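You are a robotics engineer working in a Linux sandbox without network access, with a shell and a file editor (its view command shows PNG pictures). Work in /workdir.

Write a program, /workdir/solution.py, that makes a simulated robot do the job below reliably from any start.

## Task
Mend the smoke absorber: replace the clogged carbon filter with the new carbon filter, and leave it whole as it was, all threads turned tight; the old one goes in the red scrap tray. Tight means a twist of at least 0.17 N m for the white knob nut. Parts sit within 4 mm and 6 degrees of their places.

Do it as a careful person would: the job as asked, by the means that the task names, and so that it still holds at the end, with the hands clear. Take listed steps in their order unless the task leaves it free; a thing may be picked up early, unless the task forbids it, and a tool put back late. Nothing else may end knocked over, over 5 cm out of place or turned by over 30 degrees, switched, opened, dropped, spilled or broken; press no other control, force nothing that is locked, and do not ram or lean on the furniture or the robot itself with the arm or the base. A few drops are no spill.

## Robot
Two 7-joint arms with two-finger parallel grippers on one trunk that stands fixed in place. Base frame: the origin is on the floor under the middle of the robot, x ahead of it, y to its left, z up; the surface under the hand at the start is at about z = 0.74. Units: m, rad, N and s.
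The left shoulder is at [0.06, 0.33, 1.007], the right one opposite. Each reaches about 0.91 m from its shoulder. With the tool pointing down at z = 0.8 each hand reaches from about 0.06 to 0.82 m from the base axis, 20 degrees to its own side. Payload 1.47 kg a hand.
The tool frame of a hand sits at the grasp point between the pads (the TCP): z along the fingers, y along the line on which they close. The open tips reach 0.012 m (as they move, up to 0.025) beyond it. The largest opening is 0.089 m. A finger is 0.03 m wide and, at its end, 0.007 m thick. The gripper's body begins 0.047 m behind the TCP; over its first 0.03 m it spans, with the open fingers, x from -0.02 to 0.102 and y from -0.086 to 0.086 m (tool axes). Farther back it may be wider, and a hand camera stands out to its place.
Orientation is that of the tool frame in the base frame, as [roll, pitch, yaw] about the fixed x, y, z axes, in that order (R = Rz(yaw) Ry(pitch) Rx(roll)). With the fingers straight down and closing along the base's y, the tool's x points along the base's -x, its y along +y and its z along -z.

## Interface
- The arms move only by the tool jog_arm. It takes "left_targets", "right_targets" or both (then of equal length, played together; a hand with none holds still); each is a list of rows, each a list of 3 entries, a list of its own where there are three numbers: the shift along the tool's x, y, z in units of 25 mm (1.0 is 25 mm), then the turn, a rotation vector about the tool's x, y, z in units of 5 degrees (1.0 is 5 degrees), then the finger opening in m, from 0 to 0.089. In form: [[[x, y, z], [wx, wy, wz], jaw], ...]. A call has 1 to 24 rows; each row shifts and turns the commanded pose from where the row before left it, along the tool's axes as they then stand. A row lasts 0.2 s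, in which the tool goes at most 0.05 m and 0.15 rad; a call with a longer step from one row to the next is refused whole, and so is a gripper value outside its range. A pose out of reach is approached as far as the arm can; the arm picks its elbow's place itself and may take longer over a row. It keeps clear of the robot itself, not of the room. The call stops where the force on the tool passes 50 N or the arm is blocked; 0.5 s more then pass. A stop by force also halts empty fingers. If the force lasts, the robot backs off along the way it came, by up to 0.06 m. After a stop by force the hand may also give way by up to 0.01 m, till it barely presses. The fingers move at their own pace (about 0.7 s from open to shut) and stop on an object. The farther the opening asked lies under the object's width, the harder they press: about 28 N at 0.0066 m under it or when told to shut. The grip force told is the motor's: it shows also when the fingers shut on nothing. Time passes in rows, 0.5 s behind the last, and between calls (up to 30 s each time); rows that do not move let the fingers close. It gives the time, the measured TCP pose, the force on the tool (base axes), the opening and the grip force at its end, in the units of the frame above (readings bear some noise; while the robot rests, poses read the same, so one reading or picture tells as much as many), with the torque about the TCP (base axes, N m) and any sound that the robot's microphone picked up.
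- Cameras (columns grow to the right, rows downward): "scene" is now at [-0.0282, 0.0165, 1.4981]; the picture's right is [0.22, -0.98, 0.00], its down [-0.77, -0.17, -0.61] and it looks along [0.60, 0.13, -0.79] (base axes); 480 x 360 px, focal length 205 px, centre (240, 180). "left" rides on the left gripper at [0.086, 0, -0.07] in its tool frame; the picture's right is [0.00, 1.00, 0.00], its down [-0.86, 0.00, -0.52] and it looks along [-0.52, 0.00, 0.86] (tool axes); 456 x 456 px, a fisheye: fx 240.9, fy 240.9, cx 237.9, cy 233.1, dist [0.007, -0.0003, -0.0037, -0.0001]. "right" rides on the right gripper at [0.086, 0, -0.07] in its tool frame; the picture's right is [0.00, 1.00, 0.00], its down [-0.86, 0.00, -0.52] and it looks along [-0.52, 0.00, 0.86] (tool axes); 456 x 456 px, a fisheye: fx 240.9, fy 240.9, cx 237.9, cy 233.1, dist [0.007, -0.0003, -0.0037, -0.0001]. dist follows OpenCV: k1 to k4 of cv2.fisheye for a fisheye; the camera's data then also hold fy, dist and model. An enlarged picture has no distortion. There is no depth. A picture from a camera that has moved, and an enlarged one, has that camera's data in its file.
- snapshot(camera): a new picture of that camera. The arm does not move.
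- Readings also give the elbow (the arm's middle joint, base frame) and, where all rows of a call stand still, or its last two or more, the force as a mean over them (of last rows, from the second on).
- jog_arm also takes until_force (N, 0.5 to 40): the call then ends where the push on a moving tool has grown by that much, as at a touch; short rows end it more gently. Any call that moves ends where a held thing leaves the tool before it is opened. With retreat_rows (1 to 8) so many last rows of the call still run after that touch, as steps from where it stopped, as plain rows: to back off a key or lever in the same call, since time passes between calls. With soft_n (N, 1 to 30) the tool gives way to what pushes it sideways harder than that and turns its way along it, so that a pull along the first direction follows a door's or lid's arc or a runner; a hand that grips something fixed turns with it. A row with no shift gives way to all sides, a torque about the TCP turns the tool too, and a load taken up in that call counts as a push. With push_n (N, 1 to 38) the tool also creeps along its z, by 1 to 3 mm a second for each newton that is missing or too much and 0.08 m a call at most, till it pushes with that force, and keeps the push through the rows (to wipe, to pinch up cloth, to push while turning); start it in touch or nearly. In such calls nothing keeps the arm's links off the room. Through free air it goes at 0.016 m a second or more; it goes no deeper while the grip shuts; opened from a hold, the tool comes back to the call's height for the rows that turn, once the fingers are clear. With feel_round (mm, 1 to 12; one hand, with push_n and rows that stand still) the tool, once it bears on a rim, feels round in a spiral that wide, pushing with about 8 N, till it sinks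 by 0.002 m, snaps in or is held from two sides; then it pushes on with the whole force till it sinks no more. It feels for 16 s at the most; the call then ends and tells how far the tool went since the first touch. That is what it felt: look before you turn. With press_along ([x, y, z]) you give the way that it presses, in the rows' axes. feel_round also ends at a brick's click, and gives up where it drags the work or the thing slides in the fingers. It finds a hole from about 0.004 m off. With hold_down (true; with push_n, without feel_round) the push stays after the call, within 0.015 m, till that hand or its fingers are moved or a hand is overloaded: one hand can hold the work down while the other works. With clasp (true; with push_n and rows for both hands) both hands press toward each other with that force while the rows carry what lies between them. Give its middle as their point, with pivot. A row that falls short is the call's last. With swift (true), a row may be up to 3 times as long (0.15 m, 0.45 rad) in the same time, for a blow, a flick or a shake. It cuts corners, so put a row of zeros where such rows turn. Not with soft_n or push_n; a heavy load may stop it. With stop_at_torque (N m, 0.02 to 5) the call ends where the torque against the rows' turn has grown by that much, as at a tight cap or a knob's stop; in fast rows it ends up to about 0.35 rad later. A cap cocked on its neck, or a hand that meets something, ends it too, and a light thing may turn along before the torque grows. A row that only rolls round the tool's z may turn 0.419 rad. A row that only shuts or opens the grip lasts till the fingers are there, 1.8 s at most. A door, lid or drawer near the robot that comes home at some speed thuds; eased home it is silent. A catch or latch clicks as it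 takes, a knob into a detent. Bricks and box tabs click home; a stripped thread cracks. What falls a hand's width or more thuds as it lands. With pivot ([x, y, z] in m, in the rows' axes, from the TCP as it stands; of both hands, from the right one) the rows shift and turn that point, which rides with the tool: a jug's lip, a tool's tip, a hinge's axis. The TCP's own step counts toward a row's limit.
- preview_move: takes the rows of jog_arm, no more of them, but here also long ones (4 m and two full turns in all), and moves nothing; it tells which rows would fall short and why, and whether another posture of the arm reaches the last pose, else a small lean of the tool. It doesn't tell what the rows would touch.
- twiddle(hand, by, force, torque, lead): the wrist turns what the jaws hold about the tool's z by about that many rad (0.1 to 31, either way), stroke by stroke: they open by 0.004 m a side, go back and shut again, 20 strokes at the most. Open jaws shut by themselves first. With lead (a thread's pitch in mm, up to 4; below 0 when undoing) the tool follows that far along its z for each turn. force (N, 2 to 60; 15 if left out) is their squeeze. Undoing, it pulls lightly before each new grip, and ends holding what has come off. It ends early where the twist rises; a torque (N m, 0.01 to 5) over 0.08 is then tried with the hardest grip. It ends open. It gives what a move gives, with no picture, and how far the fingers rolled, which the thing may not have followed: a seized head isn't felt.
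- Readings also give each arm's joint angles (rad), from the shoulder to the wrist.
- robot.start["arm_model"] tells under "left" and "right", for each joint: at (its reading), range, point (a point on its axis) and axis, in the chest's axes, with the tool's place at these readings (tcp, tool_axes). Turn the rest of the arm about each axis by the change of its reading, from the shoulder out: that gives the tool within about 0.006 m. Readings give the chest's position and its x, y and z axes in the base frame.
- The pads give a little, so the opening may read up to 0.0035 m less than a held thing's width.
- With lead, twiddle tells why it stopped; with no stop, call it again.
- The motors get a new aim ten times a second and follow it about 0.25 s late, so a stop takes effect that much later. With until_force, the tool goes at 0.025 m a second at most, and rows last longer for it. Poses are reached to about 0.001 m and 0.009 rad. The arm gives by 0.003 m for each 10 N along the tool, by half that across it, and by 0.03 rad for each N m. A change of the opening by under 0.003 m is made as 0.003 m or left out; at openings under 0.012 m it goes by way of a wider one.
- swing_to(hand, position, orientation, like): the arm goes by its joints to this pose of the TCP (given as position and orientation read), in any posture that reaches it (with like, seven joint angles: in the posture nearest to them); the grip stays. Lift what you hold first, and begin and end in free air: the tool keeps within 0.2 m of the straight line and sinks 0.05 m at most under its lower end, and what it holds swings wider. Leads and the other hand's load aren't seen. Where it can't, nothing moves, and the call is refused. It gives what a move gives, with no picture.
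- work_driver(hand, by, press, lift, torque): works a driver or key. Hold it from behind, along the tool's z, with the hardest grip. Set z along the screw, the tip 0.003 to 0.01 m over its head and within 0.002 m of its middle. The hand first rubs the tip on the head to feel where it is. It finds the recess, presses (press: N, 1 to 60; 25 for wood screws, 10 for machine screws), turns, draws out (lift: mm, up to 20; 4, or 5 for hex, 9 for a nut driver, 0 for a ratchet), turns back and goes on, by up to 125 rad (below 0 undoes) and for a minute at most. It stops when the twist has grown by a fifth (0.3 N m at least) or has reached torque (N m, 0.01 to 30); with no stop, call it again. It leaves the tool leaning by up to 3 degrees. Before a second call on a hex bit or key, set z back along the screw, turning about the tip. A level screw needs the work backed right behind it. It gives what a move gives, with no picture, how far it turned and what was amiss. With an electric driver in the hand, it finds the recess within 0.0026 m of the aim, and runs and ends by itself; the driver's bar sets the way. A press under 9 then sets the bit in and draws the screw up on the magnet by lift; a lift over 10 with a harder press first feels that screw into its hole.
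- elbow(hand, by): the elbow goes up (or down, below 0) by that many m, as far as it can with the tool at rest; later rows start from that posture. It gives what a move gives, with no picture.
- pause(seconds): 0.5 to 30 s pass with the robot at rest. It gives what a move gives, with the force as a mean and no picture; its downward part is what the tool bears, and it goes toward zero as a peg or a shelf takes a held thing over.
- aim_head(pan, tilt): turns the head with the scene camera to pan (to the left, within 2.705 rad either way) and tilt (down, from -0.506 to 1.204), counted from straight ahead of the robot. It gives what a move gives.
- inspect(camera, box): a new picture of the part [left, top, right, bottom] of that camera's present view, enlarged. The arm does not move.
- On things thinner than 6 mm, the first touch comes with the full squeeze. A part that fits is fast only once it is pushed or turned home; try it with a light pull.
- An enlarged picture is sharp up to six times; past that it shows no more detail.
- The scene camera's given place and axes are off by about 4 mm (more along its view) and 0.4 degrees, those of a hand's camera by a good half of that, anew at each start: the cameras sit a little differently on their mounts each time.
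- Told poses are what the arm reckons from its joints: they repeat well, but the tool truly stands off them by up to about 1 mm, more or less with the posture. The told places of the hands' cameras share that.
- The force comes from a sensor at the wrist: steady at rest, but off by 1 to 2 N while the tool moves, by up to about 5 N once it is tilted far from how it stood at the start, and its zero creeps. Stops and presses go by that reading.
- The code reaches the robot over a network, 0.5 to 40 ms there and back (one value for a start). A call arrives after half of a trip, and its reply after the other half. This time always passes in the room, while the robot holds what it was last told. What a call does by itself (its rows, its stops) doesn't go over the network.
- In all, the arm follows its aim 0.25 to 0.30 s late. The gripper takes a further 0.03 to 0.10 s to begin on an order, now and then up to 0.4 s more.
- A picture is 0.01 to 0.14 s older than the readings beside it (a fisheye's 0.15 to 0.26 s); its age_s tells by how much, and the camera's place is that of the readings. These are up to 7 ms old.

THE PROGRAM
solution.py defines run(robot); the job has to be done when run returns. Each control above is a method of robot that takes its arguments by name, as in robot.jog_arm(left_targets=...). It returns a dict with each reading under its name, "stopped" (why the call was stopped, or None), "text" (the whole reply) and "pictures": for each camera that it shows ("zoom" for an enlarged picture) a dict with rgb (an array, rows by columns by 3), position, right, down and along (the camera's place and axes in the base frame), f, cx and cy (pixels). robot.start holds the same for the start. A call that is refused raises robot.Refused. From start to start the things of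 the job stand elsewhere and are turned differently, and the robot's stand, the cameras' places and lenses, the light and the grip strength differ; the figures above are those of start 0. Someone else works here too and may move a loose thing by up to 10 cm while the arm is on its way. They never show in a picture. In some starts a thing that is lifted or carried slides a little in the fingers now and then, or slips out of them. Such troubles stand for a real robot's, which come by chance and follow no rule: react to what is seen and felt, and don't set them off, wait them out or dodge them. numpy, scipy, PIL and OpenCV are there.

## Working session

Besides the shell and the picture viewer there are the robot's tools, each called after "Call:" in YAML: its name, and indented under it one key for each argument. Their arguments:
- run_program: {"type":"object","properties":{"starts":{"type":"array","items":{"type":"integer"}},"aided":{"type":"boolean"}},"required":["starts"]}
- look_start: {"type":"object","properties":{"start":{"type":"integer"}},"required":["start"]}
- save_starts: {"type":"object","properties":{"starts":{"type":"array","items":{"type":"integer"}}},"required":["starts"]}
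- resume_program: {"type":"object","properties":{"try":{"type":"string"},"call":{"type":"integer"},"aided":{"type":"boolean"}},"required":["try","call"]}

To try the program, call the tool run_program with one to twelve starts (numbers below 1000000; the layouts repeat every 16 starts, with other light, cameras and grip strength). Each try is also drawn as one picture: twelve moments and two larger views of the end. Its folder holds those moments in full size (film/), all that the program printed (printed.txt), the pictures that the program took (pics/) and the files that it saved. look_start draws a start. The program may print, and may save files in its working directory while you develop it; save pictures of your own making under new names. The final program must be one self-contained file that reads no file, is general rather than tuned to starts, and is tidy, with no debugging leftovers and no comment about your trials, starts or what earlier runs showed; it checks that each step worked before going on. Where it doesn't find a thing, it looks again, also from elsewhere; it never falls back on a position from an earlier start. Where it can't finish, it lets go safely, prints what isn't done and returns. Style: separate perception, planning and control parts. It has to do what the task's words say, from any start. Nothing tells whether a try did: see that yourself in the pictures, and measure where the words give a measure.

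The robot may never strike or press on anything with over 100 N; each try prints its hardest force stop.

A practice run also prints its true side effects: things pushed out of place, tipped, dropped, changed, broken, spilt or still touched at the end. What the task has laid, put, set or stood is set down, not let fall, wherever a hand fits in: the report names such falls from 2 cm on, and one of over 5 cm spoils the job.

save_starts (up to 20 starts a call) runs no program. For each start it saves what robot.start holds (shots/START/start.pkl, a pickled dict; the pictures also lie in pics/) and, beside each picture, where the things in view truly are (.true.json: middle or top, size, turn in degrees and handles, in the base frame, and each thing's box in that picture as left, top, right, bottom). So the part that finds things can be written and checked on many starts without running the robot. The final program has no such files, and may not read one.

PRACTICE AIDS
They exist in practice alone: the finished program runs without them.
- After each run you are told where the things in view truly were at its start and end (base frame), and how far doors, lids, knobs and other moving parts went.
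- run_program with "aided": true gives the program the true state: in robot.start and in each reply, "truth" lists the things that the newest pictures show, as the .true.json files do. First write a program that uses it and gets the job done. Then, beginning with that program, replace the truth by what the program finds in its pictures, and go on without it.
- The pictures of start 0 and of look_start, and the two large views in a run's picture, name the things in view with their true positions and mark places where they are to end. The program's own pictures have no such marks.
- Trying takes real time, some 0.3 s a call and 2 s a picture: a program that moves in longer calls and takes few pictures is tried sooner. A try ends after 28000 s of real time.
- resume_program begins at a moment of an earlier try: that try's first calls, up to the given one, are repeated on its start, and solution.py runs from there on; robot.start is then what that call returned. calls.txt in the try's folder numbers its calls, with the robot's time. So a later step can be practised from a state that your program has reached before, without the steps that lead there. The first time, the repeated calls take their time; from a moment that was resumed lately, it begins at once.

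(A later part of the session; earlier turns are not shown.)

```bash
cd /workdir && ls && cat build.sh rec.sh && wc -l src/*.py
```

```text
build.sh
dbg.py
e1.py
e2.py
e3.py
e4.py
e5.py
e6.py
e7.py
e8.py
ed.py
ev.py
held.py
kin.py
lg.sh
lv.sh
m.png
m_left.png
m_right.png
m_scene.png
mont.py
pics
reach.py
rec.sh
rect.py
runs
shots
showshots.py
solution.py
src
src_v1
src_v2
ss.py
start0
summ.py
t1.py
t2.py
t3.py
t4.py
t5.py
t6.py
t7.py
t8.py
t9.py
t_hand.py
t_nut.py
t_plan.py
t_scene.py
t_scene2.py
v.png
v2.png
xlib.py
#!/bin/sh
cd /workdir
cat src/a_things.py src/b_perception.py src/c_planning.py src/d_control.py src/e_job.py > solution.py
[ "$1" = dev ] && cat src/z_debug.py >> solution.py
python -c "import solution" && rm -f log.txt && wc -l solution.py
#!/bin/sh
for r in "$@"; do echo == $r; grep -E 'INJECT|TROUBLE|EXAMINED|EVENT|fallen .* False|_LAY|END|LOWERED False|Traceback' runs/$r/log.txt | sed -e 's/TROUBLE in /!/' -e 's/EXAMINED/EX/' -e 's/  */ /g' -e 's/\.[0-9]*\([] ]\)/\1/g' -e 's/yaw[-0-9]* //' | grep -v 'slipped out' | uniq -c | sed 's/^ *1 //' | cut -c1-130; done
   194 src/a_things.py
   413 src/b_perception.py
   521 src/c_planning.py
   238 src/d_control.py
   585 src/e_job.py
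    25 src/x_exp.py
    30 src/x_inj.py
   115 src/z_debug.py
  2121 total
```

```bash
cd /workdir && cat src/a_things.py src/b_perception.py
```

```text
"""Mends the smoke absorber: swaps its clogged carbon filter for the new one.

Parts: the things of the job, perception, planning, control, and the job itself.
Poses are 4 x 4 matrices in the base frame; units are m, rad, N and s.
"""
from contextlib import suppress
from dataclasses import dataclass
from functools import partial
from itertools import product

import cv2
import numpy as np
from scipy.spatial import ConvexHull
from scipy.spatial.transform import Rotation

# ======================================================================================
# Geometry and the things of the job
# ======================================================================================

BENCH = 0.74         # height of the bench top
BODY_TOP = 0.070     # heights over the absorber's foot
FILTER_SEAT = 0.038
NUT_SEAT = 0.0745
STUD_TOP = 0.085
STUD_X = 0.075       # the studs stand this far either side of the absorber's middle
TRAY_FLOOR = 0.004
NUT_RADIUS = 0.0125  # a nut is a ribbed knob on a narrower hub
NUT_HUB, HUB_HEIGHT = 0.0070, 0.005
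NUT_BORE = 0.0033
NUT_TRAVEL = 0.007   # from the seat up to the studs' plain ends
PITCH = 0.001        # of the studs' thread


def frame(position=(0.0, 0.0, 0.0), yaw=0.0):
    """Upright pose; arrays of positions and yaws give an array of poses."""
    position, yaw = np.asarray(position, float), np.asarray(yaw, float)
    pose = np.tile(np.eye(4), np.broadcast_shapes(position.shape[:-1], yaw.shape) + (1, 1))
    pose[..., 0, 0] = pose[..., 1, 1] = np.cos(yaw)
    pose[..., 1, 0], pose[..., 0, 1] = np.sin(yaw), -np.sin(yaw)
    pose[..., :3, 3] = position
    return pose


def offset(shift=(0.0, 0.0, 0.0), turn=(0.0, 0.0, 0.0)):
    """Pose from a shift and a rotation vector."""
    pose = frame(shift)
    pose[:3, :3] = Rotation.from_rotvec(turn).as_matrix()
    return pose


def raised(pose, height):
    return frame((0.0, 0.0, height)) @ pose


def place(pose, points):
    """Points given in a pose's frame, in the frame around it."""
    return np.asarray(points) @ np.swapaxes(pose[..., :3, :3], -1, -2) + pose[..., None, :3, 3]


def lowest(pose, points):
    return place(pose, points)[..., 2].min(-1)


def yaw_of(pose):
    return np.arctan2(pose[..., 1, 0], pose[..., 0, 0])


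def tilt_of(pose):
    return np.arccos(np.clip(pose[2, 2], -1.0, 1.0))


def turn_of(pose):
    return Rotation.from_matrix(pose[:3, :3]).as_rotvec()


def wrap(angle, period=2 * np.pi):
    return (angle + period / 2) % period - period / 2


def apart(a, b):
    """Distance of two poses, seen from above."""
    return np.linalg.norm(a[..., :2, 3] - b[..., :2, 3], axis=-1)


def circle(radius, height, count):
    angles = np.arange(count) * 2 * np.pi / count
    return np.column_stack([radius * np.cos(angles), radius * np.sin(angles), np.full(count, height)])


class Solid:
    """A convex body with the colour class that it shows (None: any)."""

    def __init__(self, corners, colour=None):
        self.corners = np.asarray(corners, float)
        self.planes = np.unique(ConvexHull(self.corners).equations.round(6), axis=0)
        self.colour = colour

    def distance(self, points):
        return (points @ self.planes[:, :3].T + self.planes[:, 3]).max(-1)


def box(length, width, bottom, top, colour=None):
    return Solid(list(product((-length / 2, length / 2), (-width / 2, width / 2), (bottom, top))), colour)


@dataclass(eq=False)
class Shape:
    """A thing's model: origin in the middle of its foot, x along its handle."""
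    layers: list             # solids as they cover one another in a picture
    outline: Solid           # the solid whose edges are measured
    symmetry: float          # turning by this angle leaves the outline as it was
    height: float            # with handles, studs and nuts
    shoulder: float = 0.0    # the fingertips stop just over this height
    grip: float = 0.0        # width between the fingers

    @property
    def top(self):
        return self.outline.corners[:, 2].max()

    @property
    def radius(self):
        return np.linalg.norm(self.outline.corners[:, :2], axis=1).max()


def _shapes():
    body = box(0.174, 0.142, 0.0, BODY_TOP, "blue")
    plate = box(0.174, 0.142, 0.0, NUT_SEAT - BODY_TOP, "grey")
    fresh, filter_frame, clogged = (box(0.119, 0.119, 0.0, 0.012, colour) for colour in ("dark", "grey", "tan"))
    tray = box(0.163, 0.163, 0.0, 0.028, "red")
    crown = [circle(NUT_RADIUS, z, 16) for z in (0.015, 0.014)]
    nut = Solid(np.vstack([crown[0], circle(NUT_RADIUS, HUB_HEIGHT, 16), circle(NUT_HUB, 0.0, 16)]), "white")
    pin = Solid(np.vstack([circle(radius, z, 24) for radius, z in ((0.003, 0), (0.003, 0.009), (0.0021, 0.0105))]))
    closed = [body, box(0.174, 0.142, BODY_TOP, NUT_SEAT, "grey"), box(0.126, 0.122, 0.074, NUT_SEAT)]
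    return (Shape(closed, box(0.174, 0.142, 0.0, NUT_SEAT, "casing"), np.pi, 0.094, NUT_SEAT, 0.010),
            Shape([body, box(0.128, 0.128, 0.069, BODY_TOP)], body, np.pi, STUD_TOP),
            Shape([plate, box(0.126, 0.122, 0.004, 0.0045)], plate, np.pi, 0.024, 0.0045, 0.010),
            Shape([fresh], filter_frame, np.pi / 2, 0.029, 0.012, 0.010),
            Shape([clogged], clogged, np.pi / 2, 0.029, 0.012, 0.010),
            Shape([tray, box(0.110, 0.110, 0.027, 0.028)], tray, np.pi / 2, 0.034),
            Shape([Solid(nut.corners), Solid(np.vstack(crown), "white")], nut, 0.0, 0.015, 0.0, 0.0245),
            Shape([pin], pin, 0.0, STUD_TOP - NUT_SEAT))


CLOSED_ABSORBER, OPEN_ABSORBER, GRILLE, FILTER, CLOGGED_FILTER, TRAY, NUT, STUD = _shapes()


class Thing:
    """A thing with its pose, which follows that of its holder."""

    def __init__(self, name, shape, pose, holder=None):
        self.name, self.shape = name, shape
        self.holder = holder   # what it sits in or on, if not the bench
        self.pose = pose
        self.lost = False      # it has to be looked for
        self.fallen = False    # it may lie any way up, and on anything

    @property
    def middle(self):
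        return (self.pose @ frame((0, 0, self.shape.top / 2)))[:3, 3]

    @property
    def pose(self):
        return self.holder.pose @ self._seat if self.holder else self._seat

    @pose.setter
    def pose(self, pose):
        self._seat = np.linalg.inv(self.holder.pose) @ pose if self.holder else pose


class Kit:
    """The things of the job."""

    def __init__(self):
        self.absorber = Thing("smoke absorber", CLOSED_ABSORBER, frame())
        self.tray = Thing("scrap tray", TRAY, frame())
        self.new_filter = Thing("new filter", FILTER, frame())
        self.old_filter = Thing("clogged filter", CLOGGED_FILTER, frame((0, 0, FILTER_SEAT)), self.absorber)
        self.grille = Thing("grille", GRILLE, frame((0, 0, BODY_TOP)), self.absorber)
        self.nuts = [Thing(name, NUT, frame((x, 0, NUT_SEAT)), self.absorber)
                     for name, x in (("first nut", -STUD_X), ("second nut", STUD_X))]
        self.things = [self.absorber, self.tray, self.new_filter, self.old_filter, self.grille, *self.nuts]

    @property
    def loose(self):
        return [thing for thing in self.things if thing.holder is None]

    def stud(self, nut, rise=0.0):
        """The pose of a nut on its stud, this far over its seat."""
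        return self.absorber.pose @ frame((STUD_X if self.nuts.index(nut) else -STUD_X, 0, NUT_SEAT + rise))

    def put(self, thing, pose, holder=None, fallen=False):
        thing.holder, thing.fallen = holder, fallen
        thing.pose = pose
        self.absorber.shape = CLOSED_ABSORBER if self.grille.holder else OPEN_ABSORBER


# ======================================================================================
# Perception
# ======================================================================================

MAT_TINT = np.array([-0.27, -0.16])   # log(red / green), log(blue / green) of the mat against grey

LANDINGS = BENCH + np.linspace(0.0, NUT_SEAT, 5)   # heights at which a fallen thing is looked for

MAP_CENTRE, MAP_CELLS, MAP_STEP = np.array([0.65, 0.0]), 120, 0.005

# How far a fitted pose may leave its guess: shifts and turns along the thing's own axes.
RESTING = np.array([0.02, 0.02, 0.0007, 0.001, 0.001, 0.2])
ANYHOW = np.array([0.02, 0.02, 0.02, 0.3, 0.3, 0.3])
MOUNT_ERROR = np.array([0.0025, 0.0025, 0.003, 0.004, 0.004, 0.004])


def ramp(value, low, high):
    return np.clip((value - low) / (high - low), 0.0, 1.0)


def colour_classes(rgb):
    """Each pixel's share in the colour classes, with the green mat as the white balance."""
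    level = np.log(cv2.GaussianBlur(rgb, (0, 0), 1.2) + 8)
    red, blue, light = level[..., 0] - level[..., 1], level[..., 2] - level[..., 1], level.mean(-1)
    mat = (abs(red + 0.29) < 0.15) & (abs(blue + 0.2) < 0.15)
    usual = [np.median(c[mat]) for c in (red, blue, light)] if mat.mean() > 0.05 else (-0.26, -0.19, 0.0)
    red, blue = red - float(usual[0] - MAT_TINT[0]), blue - float(usual[1] - MAT_TINT[1])
    light = light - float(max(usual[2], np.percentile(light, 98) - 0.7))
    classes = {"green": ramp(-red, 0.07, 0.17) * ramp(-blue, -0.02, 0.06),
               "blue": ramp(blue, 0.10, 0.22),
               "red": ramp(red, 0.25, 0.4) * ramp(blue, -0.45, -0.3)}
    plain = (1 - np.maximum(classes["green"], classes["blue"])) * ramp(-red, -0.35, -0.2)
    classes["white"] = plain * ramp(light, 0.15, 0.35)
    classes["grey"] = plain - classes["white"]
    classes["casing"] = classes["grey"] + classes["blue"]
    classes["tan"] = plain * ramp(-blue, 0.06, 0.14)
    classes["dark"] = classes["grey"] * (1 - classes["tan"])
    classes["light"] = light
    return classes


class View:
    """An enlarged picture with its camera; mount corrects the camera's told place."""

    def __init__(self, picture, mount=None):
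        axes = np.column_stack([picture[key] for key in ("right", "down", "along")])
        self.camera = offset(picture["position"], Rotation.from_matrix(axes).as_rotvec())
        self.is_calibrated = mount is not None
        if self.is_calibrated:
            self.camera = self.camera @ mount
        self.focal = picture["f"]
        self.middle = np.array([picture["cx"], picture["cy"]]) - 0.5
        self.rgb = picture["rgb"].astype(np.float32)
        self.classes = colour_classes(self.rgb)
        self.seen = np.ones(self.rgb.shape[:2], np.float32)

    @property
    def eye(self):
        return self.camera[:3, 3]

    def project(self, points):
        local = (points - self.eye) @ self.camera[:3, :3]
        return self.middle + self.focal * local[..., :2] / np.maximum(local[..., 2:], 1e-3)

    def scale(self, points):
        """Pixels to the metre at these points."""
        return self.focal / ((points - self.eye) @ self.camera[:3, 2])

    def cast(self, points, height):
        """Where the lines of sight through the points meet a level plane."""
        rays = points - self.eye
        return self.eye + rays * (height - self.eye[2]) / rays[..., 2:]

    def hide(self, corners):
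        """Leaves out the part of the picture that a convex body covers."""
        pixels = np.clip(self.project(corners), -1e4, 1e4)
        cv2.fillConvexPoly(self.seen, cv2.convexHull(pixels.round().astype(np.int32)), 0.0)

    @staticmethod
    def sample(image, pixels):
        return cv2.remap(image, pixels.astype(np.float32), None, cv2.INTER_LINEAR, borderValue=0)

    def from_above(self, centre, height, cells, step):
        """The pixels of a square grid of points in a level plane; rows go along y."""
        axis = np.arange(-cells, cells + 1) * step
        x, y = np.meshgrid(centre[0] + axis, centre[1] + axis)
        return self.project(np.dstack([x, y, np.full_like(x, height)]))


def paint(grid, points, origin, step, value):
    """Fills the convex hull of the points in a grid whose first cell lies at origin."""
    corners = ((points[:, :2] - origin) / step * 16).round().astype(np.int32)
    cv2.fillConvexPoly(grid, cv2.convexHull(corners), value, shift=4)


def templates(view, shape, pose, cells, step):
    """Weights for each colour class, and for a band around the thing, as seen in the plane of its top."""
    labels = np.zeros((2 * cells + 1, 2 * cells + 1), np.uint8)
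    for number, solid in enumerate(shape.layers, 1):
        flat = view.cast(place(pose, solid.corners), pose[2, 3] + shape.top)
        paint(labels, flat, pose[:2, 3] - cells * step, step, number)
    outside = cv2.distanceTransform((labels == 0).astype(np.uint8), cv2.DIST_L2, 3) * step
    band = (outside > 0) & (outside <= max(min(0.015, shape.radius / 2), 1.5 * step))
    parts = {solid.colour: labels == number for number, solid in enumerate(shape.layers, 1) if solid.colour}
    area = sum(part.sum() for part in parts.values())
    return {colour: np.float32(part / area) for colour, part in parts.items()}, np.float32(band / band.sum())


def match(view, shape, guess, radius, step, turns):
    """Scores from -1 to 1 for upright poses on a grid around the guess: [turn, row, column]."""
    centre, top = guess[:3, 3], guess[2, 3] + shape.top
    walls = np.linalg.norm(view.cast(centre, top)[:2] - centre[:2])
    cells = int((shape.radius + walls + 0.016) / step) + 2
    pixels = view.from_above(centre, top, cells + int(radius / step), step)
    seen = view.sample(view.seen, pixels)
    colours = {solid.colour for solid in (*shape.layers, shape.outline) if solid.colour}
    shares = {colour: view.sample(view.classes[colour], pixels) for colour in colours}
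    if shape is NUT:   # what is white over a wide stretch is floor or paper
        wide = np.ones((int(0.03 / step),) * 2)
        shares["white"] = cv2.morphologyEx(np.maximum(shares["white"], 1 - seen), cv2.MORPH_TOPHAT, wide)
    clear = 0.4 * view.sample(view.classes["green"], pixels) + 0.6 * (1 - 2 * shares[shape.outline.colour])

    def mean(*pairs):
        total = sum(cv2.matchTemplate(image * seen, weight, cv2.TM_CCORR) for image, weight in pairs)
        return total / np.maximum(cv2.matchTemplate(seen, sum(weight for _, weight in pairs), cv2.TM_CCORR), 0.25)

    scores = []
    for turn in turns:
        parts, band = templates(view, shape, frame(centre, yaw_of(guess) + turn), cells, step)
        scores.append(mean(*((shares[colour], part) for colour, part in parts.items())) + (mean((clear, band)) - 1) / 2)
    return np.array(scores)


def search(views, shape, guess, radius, tries=1, may_lie=None):
    """The upright poses within radius of the guess that suit the pictures best, as (score, pose).

    The thing may be hidden in all but two of the views; may_lie tells at which points it can be at all.
    """
    def scores_for(*arguments):
        return np.sort([match(view, shape, *arguments) for view in views], axis=0)[-2:].mean(0)

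    def best(scores, around, step, turns):
        turn, row, column = np.unravel_index(scores.argmax(), scores.shape)
        shift = (np.array([column, row]) - scores.shape[1] // 2) * step
        return scores.max(), frame(around[:3, 3] + [*shift, 0.0], yaw_of(around) + turns[turn])

    step = shape.radius / 18 if shape.symmetry else shape.radius / 5
    turns = np.arange(-shape.symmetry / 2, shape.symmetry / 2, np.radians(7.5)) if shape.symmetry else [0.0]
    small_turns = np.radians(np.arange(-8, 9, 2)) if shape.symmetry else [0.0]
    scores = scores_for(guess, radius, step, turns)
    rows, columns = np.indices(scores.shape[1:]) - len(scores[0]) // 2
    if may_lie:
        scores[:, ~may_lie(guess[:3, 3] + step * np.dstack([columns, rows, 0 * rows]))] = -1
    found = []
    for _ in range(tries):
        _, pose = best(scores, guess, step, turns)
        for fine in (step, step / 3):
            score, pose = best(scores_for(pose, 6 * fine, fine, small_turns), pose, fine, small_turns)
        found.append((score, pose))
        peak = scores.max(0).argmax()
        scores[:, np.hypot(rows - rows.flat[peak], columns - columns.flat[peak]) * step < shape.radius + 0.02] = -1
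    return sorted(found, key=lambda hit: -hit[0])


def nut_rims(eye):
    """Points on those rims of a nut that show from eye, and the way along them; all in the nut's frame."""
    rims = ((NUT_RADIUS, NUT.top, 32), (NUT_BORE, NUT.top, 16), (NUT_RADIUS + 0.0003, HUB_HEIGHT, 32),
            (NUT_HUB, 0.0, 20), (NUT_BORE, 0.0, 16))
    points = np.vstack([circle(*rim) for rim in rims])
    rays = points + np.geomspace(0.002, 0.016, 7)[:, None, None] * eye / np.linalg.norm(eye)
    radii, heights = np.linalg.norm(rays[..., :2], axis=-1), rays[..., 2]
    within = (radii < np.where(heights < HUB_HEIGHT, NUT_HUB, NUT_RADIUS)) & (heights > 0) & (heights < NUT.top)
    points = points[~within.any(0)]
    return points, np.cross((0, 0, 1), points)


def outline_points(view, shape, pose, with_top=False):
    """Points on a thing's outline in its own frame, and the outward normals there in the picture."""
    if shape is NUT:
        points, along = nut_rims((view.eye - pose[:3, 3]) @ pose[:3, :3])
    else:
        corners = shape.outline.corners
        order = cv2.convexHull(view.project(place(pose, corners)).astype(np.float32), clockwise=True,
                               returnPoints=False)[:, 0]
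        edges = set(zip(order, np.roll(order, -1)))
        if with_top:
            edges |= {(a, b) for a, b in ((1, 3), (3, 7), (7, 5), (5, 1)) if (b, a) not in edges}
        points, along = [], []
        for start, end in corners[np.array(sorted(edges))]:
            length = np.linalg.norm(end - start)
            spacing, ends = (0.0007, 0.0003) if shape is STUD else (0.005, 0.009)
            for part in np.arange(ends, length - 0.9 * ends, spacing) / length:
                points.append(start + part * (end - start))
                along.append(end - start)
        points, along = np.array(points), np.array(along)
    way = view.project(place(pose, points + 1e-3 * along)) - view.project(place(pose, points))
    way /= np.linalg.norm(way, axis=1, keepdims=True) + 1e-12
    return points, np.column_stack([-way[:, 1], way[:, 0]])


def find_edges(view, shape, pose, reach):
    """Looks across the outline, up to reach either way, for the step from the thing to what is behind.

    Gives the points in view, the normals, the pixels found, and which of them are clear steps.
    """
    points, normals = outline_points(view, shape, pose)
    world = place(pose, points)
    pixels, scale = view.project(world), view.scale(world)
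    flank = 5
    span = int(np.clip(reach * np.median(scale), 2, 80)) + flank
    across = np.arange(-span, span + 1)
    lines = pixels[:, None] + across[:, None] * normals[:, None]
    tangents = np.column_stack([normals[:, 1], -normals[:, 0]])[:, None]

    def profile(image):
        return np.mean([view.sample(image, lines + side * tangents) for side in (-3, -1.5, 0, 1.5, 3)], 0)

    def drop(colour):
        sums = np.cumsum(profile(view.classes[colour]), 1)
        return (2 * sums[:, flank:-flank] - sums[:, :-2 * flank] - sums[:, 2 * flank:]) / flank

    visible = profile(view.seen)[:, span - flank:span + flank + 1].min(1) > 0.99
    if shape in (NUT, STUD):
        step = abs(drop("light")) if shape is NUT else drop("light")
    else:
        step = drop(shape.outline.colour) + 0.6 * np.maximum(-drop("light"), 0)
    step[profile(view.seen)[:, flank:-flank] < 0.99] = 0
    rows = np.arange(len(points))
    rough = (step * (1 - 0.3 * (across[flank:-flank] / span) ** 2)).argmax(1)
    clear = step[rows, rough] > (0.12 if shape in (NUT, STUD) else 0.4)
    contrast = np.linalg.norm(np.diff(profile(view.rgb), axis=1), axis=2) ** 2
    near = (rough + flank)[:, None] + np.arange(-3, 4)
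    weights = contrast[rows[:, None], near] + 1e-6
    found = pixels + ((weights * (across[near] + 0.5)).sum(1) / weights.sum(1))[:, None] * normals
    return points[visible], normals[visible], found[visible], clear[visible]


@dataclass
class Fit:
    pose: np.ndarray
    mount: np.ndarray = None   # further correction of the camera's place
    support: float = 0.0       # share of the visible outline that lies on edges, in the two best pictures
    count: int = 0             # of such points

    @property
    def is_good(self):
        return self.support > 0.5 and self.count >= 10


def fit_outline(views, shape, guess, freedom, reach):
    """Moves a thing's model, and the camera's mount if that is unknown, until the outline lies on the edges seen."""
    spread = np.concatenate([freedom, MOUNT_ERROR * (not views[0].is_calibrated)])
    cameras = [view.camera for view in views]
    foot = shape.top * {NUT: -1.0, STUD: 0.2}.get(shape, 0.999)
    change = np.zeros(12)

    def unpack(values):
        values = values * spread
        mount = offset(values[6:9], values[9:])
        for view, camera in zip(views, cameras):
            view.camera = camera @ mount
        return guess @ offset(values[:3], values[3:6]), mount

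    def misses(values):
        pose, _ = unpack(values)
        for view, (points, normals, pixels, _) in zip(views, edges):
            world = place(pose, points)
            yield ((view.project(world) - pixels) * normals).sum(1) / view.scale(world)

    for width in np.geomspace(reach, 0.001, 3 + int(reach > 0.005) * 3):
        edges = [find_edges(view, shape, unpack(change)[0], width) for view in views]
        # the edges at a thing's foot are blurred by its shadow
        trust = np.concatenate([clear * np.where(points[:, 2] > foot, 1.0, 0.02) for points, _, _, clear in edges])
        for tolerance in (width / 2, width / 4, width / 6):
            miss, *varied = (np.concatenate(list(misses(change + step))) for step in 1e-3 * np.eye(13, 12, -1))
            slopes = (np.array(varied) - miss).T / 1e-3
            weights = trust / (1 + (miss / tolerance) ** 2) / (0.0006 + width / 2) ** 2
            change = change - np.linalg.solve(slopes.T * weights @ slopes + np.eye(12),
                                              slopes.T @ (weights * miss) + change)
    pose, mount = unpack(change)
    close = np.maximum(0.0005 + shape.radius / 200, 1.0 / views[0].scale(pose[:3, 3]))
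    hits = [(clear & (abs(miss) < close))[points[:, 2] > foot]
            for miss, (points, _, _, clear) in zip(misses(change), edges)]
    hits = np.concatenate(sorted(hits, key=np.sum)[-2:])
    for view, camera in zip(views, cameras):
        view.camera = camera
    return Fit(pose, mount, hits.sum() / max(hits.size, 1), hits.sum())


def along_tab(view, pose):
    """A filter's pose, turned so that x lies along its tab."""
    def evidence(candidate):
        total = 0.0
        for side, height in product((-0.005, 0.005), (FILTER.top, FILTER.height)):
            x, y = np.meshgrid(np.linspace(-0.016, 0.016, 17), side + np.linspace(-0.0025, 0.0025, 7))
            strip = view.sample(view.classes["light"],
                                view.project(place(candidate, np.dstack([x, y, np.full_like(x, height)]))))
            total += abs(np.percentile(strip[2:] - strip[:-2], (30, 70), axis=1)).min(0).max()
        return total

    return max((pose, pose @ frame(yaw=np.pi / 2)), key=evidence)


def oriented(view, shape, pose):
    return along_tab(view, pose) if shape in (FILTER, CLOGGED_FILTER) else pose


def upright_fit(view, shape, guess, reach):
    freedom = RESTING * (1, 1, 1, 1, 1, shape.symmetry > 0)
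    fit = fit_outline([view], shape, guess, freedom, reach)
    fit.pose = frame((*fit.pose[:2, 3], guess[2, 3]), yaw_of(fit.pose))
    return fit


def find_on_bench(view, shape):
    """The pose of a thing in a picture of the whole bench, or None."""
    score, pose = search([view], shape, frame((*MAP_CENTRE, BENCH)), 0.45, 3)[0]
    if score < 0.62:
        return None
    return along_tab(view, upright_fit(view, shape, pose, 0.004).pose) if shape is FILTER else pose


def find_upright(view, shape, guess, radius):
    """The pose of a thing that stands at the guess's height and within radius of it, or None."""
    for score, pose in search([view], shape, guess, radius, 3):
        fit = upright_fit(view, shape, pose, 0.002 if shape is NUT else 0.004)
        if fit.is_good and score + fit.support > 1.1:
            return oriented(view, shape, fit.pose)
    return None


def sightings(views, shape, centre, radius, heights, may_lie):
    """The likeliest places of a thing within radius of centre, with its foot at any of these heights."""
    hits = [hit for height in heights for hit in search(views, shape, frame((*centre[:2], height)), radius, 3, may_lie)]
    poses = []
    for score, pose in sorted(hits, key=lambda hit: -hit[0]):
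        if score > 0.2 and all(apart(pose, other) > shape.radius for other in poses):
            poses.append(pose)
    return poses


def attitudes(shape):
    """Turns, about its middle, from which to fit a thing that may lie any way up."""
    tilts = {0.0: 1, 0.8: 8, 1.57: 12, 2.3: 8, np.pi: 1} if shape is NUT else {0.0: 1, 0.3: 8}
    middle = frame((0, 0, shape.top / 2))
    return [middle @ offset(turn=turn) @ np.linalg.inv(middle)
            for tilt, count in tilts.items() for turn in circle(tilt, 0.0, count)]


def find_fallen(views, shape, middle, may_lie):
    """The pose of a thing that lies anyhow with its middle about there, or None."""
    heights = np.unique(np.maximum(middle[2] - shape.top / 2 + np.linspace(-0.016, 0.016, 9), BENCH - 0.004))
    for guess in sightings(views, shape, middle, shape.radius, heights, may_lie)[:1]:
        guesses = guess @ np.array(attitudes(shape))
        for _ in range(2):
            fits = [fit_outline(views, shape, guess, ANYHOW, 0.003 + shape.radius / 10) for guess in guesses]
            fits.sort(key=lambda fit: -fit.support * fit.count)
            guesses = [fit.pose for fit in fits[:3]]
        if fits[0].is_good and may_lie(fits[0].pose[:3, 3]):
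            return oriented(views[-1], shape, fits[0].pose)
    return None


def find_held(view, shape, guess):
    """The pose of a thing in the fingers, where it may have slid and tipped from the guess."""
    points, normals = outline_points(view, shape, guess, with_top=True)
    flank = 0.0005 * view.scale(guess[:3, 3]) + 0.5
    image = cv2.GaussianBlur(np.log(view.rgb + 8), (0, 0), flank / 2)
    pivot = frame((0, 0, (shape.shoulder + shape.height) / 2))
    best = np.zeros(4)   # shifts along x, y and z, and the turn about y
    for span, counts in (((0.012, 0.0, 0.012, 0.16), (33, 1, 33, 9)), ((0.001, 0.001, 0.001, 0.02), (7, 7, 7, 5))):
        slides = best + np.array(list(product(*map(np.linspace, np.negative(span), span, counts))))
        poses = frame(slides[:, :3])
        poses[:, :3, :3] = Rotation.from_rotvec(np.outer(slides[:, 3], (0, 1, 0))).as_matrix()
        poses = guess @ pivot @ poses @ np.linalg.inv(pivot)
        pixels = view.project(place(poses, points))
        steps = view.sample(image, pixels + flank * normals) - view.sample(image, pixels - flank * normals)
        seen = view.sample(view.seen, pixels)
        contrast = (np.tanh(np.linalg.norm(steps, axis=2) / 0.4) * seen).sum(1) / (seen.sum(1) + 1)
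        index = (contrast - 12 * np.linalg.norm(slides * (1, 1, 1, 0.05), axis=1)).argmax()
        best = slides[index]
    return poses[index]


def bench_in(view):
    """The part of a picture that the bench top takes: the hull of its green mat."""
    mat = cv2.morphologyEx((view.classes["green"] > 0.6).astype(np.uint8), cv2.MORPH_OPEN, np.ones((5, 5)))
    _, labels, stats, _ = cv2.connectedComponentsWithStats(mat)
    areas = stats[1:, cv2.CC_STAT_AREA]
    bench = np.zeros(mat.shape, np.float32)
    if areas.size:
        large = np.isin(labels, 1 + np.flatnonzero(areas > 0.05 * areas.max()))
        cv2.fillConvexPoly(bench, cv2.convexHull(cv2.findNonZero(large.astype(np.uint8))), 1.0)
    return bench


def bench_map(view, things):
    """Grids over the bench: where a thing may be laid, and where other things stand."""
    pixels = view.from_above(MAP_CENTRE, BENCH, MAP_CELLS, MAP_STEP)
    bench = view.sample(bench_in(view), pixels) > 0.5
    known = np.zeros(bench.shape, np.uint8)
    for thing in things:
        cover = np.vstack([thing.shape.outline.corners, circle(thing.shape.radius * 0.75, thing.shape.height, 8)])
        paint(known, view.cast(place(thing.pose, cover), BENCH), MAP_CENTRE - MAP_CELLS * MAP_STEP, MAP_STEP, 1)
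    known = cv2.dilate(known, np.ones((3, 3))) > 0
    strange = bench & ~known & (view.sample(view.classes["green"], pixels) < 0.4)
    strange = cv2.morphologyEx(strange.astype(np.uint8), cv2.MORPH_OPEN, np.ones((5, 5)))
    clutter = np.zeros_like(strange)
    for contour in cv2.findContours(strange, cv2.RETR_EXTERNAL, cv2.CHAIN_APPROX_SIMPLE)[0]:
        cv2.fillConvexPoly(clutter, cv2.convexHull(contour), 1)
    return bench & (clutter == 0), clutter > 0
```

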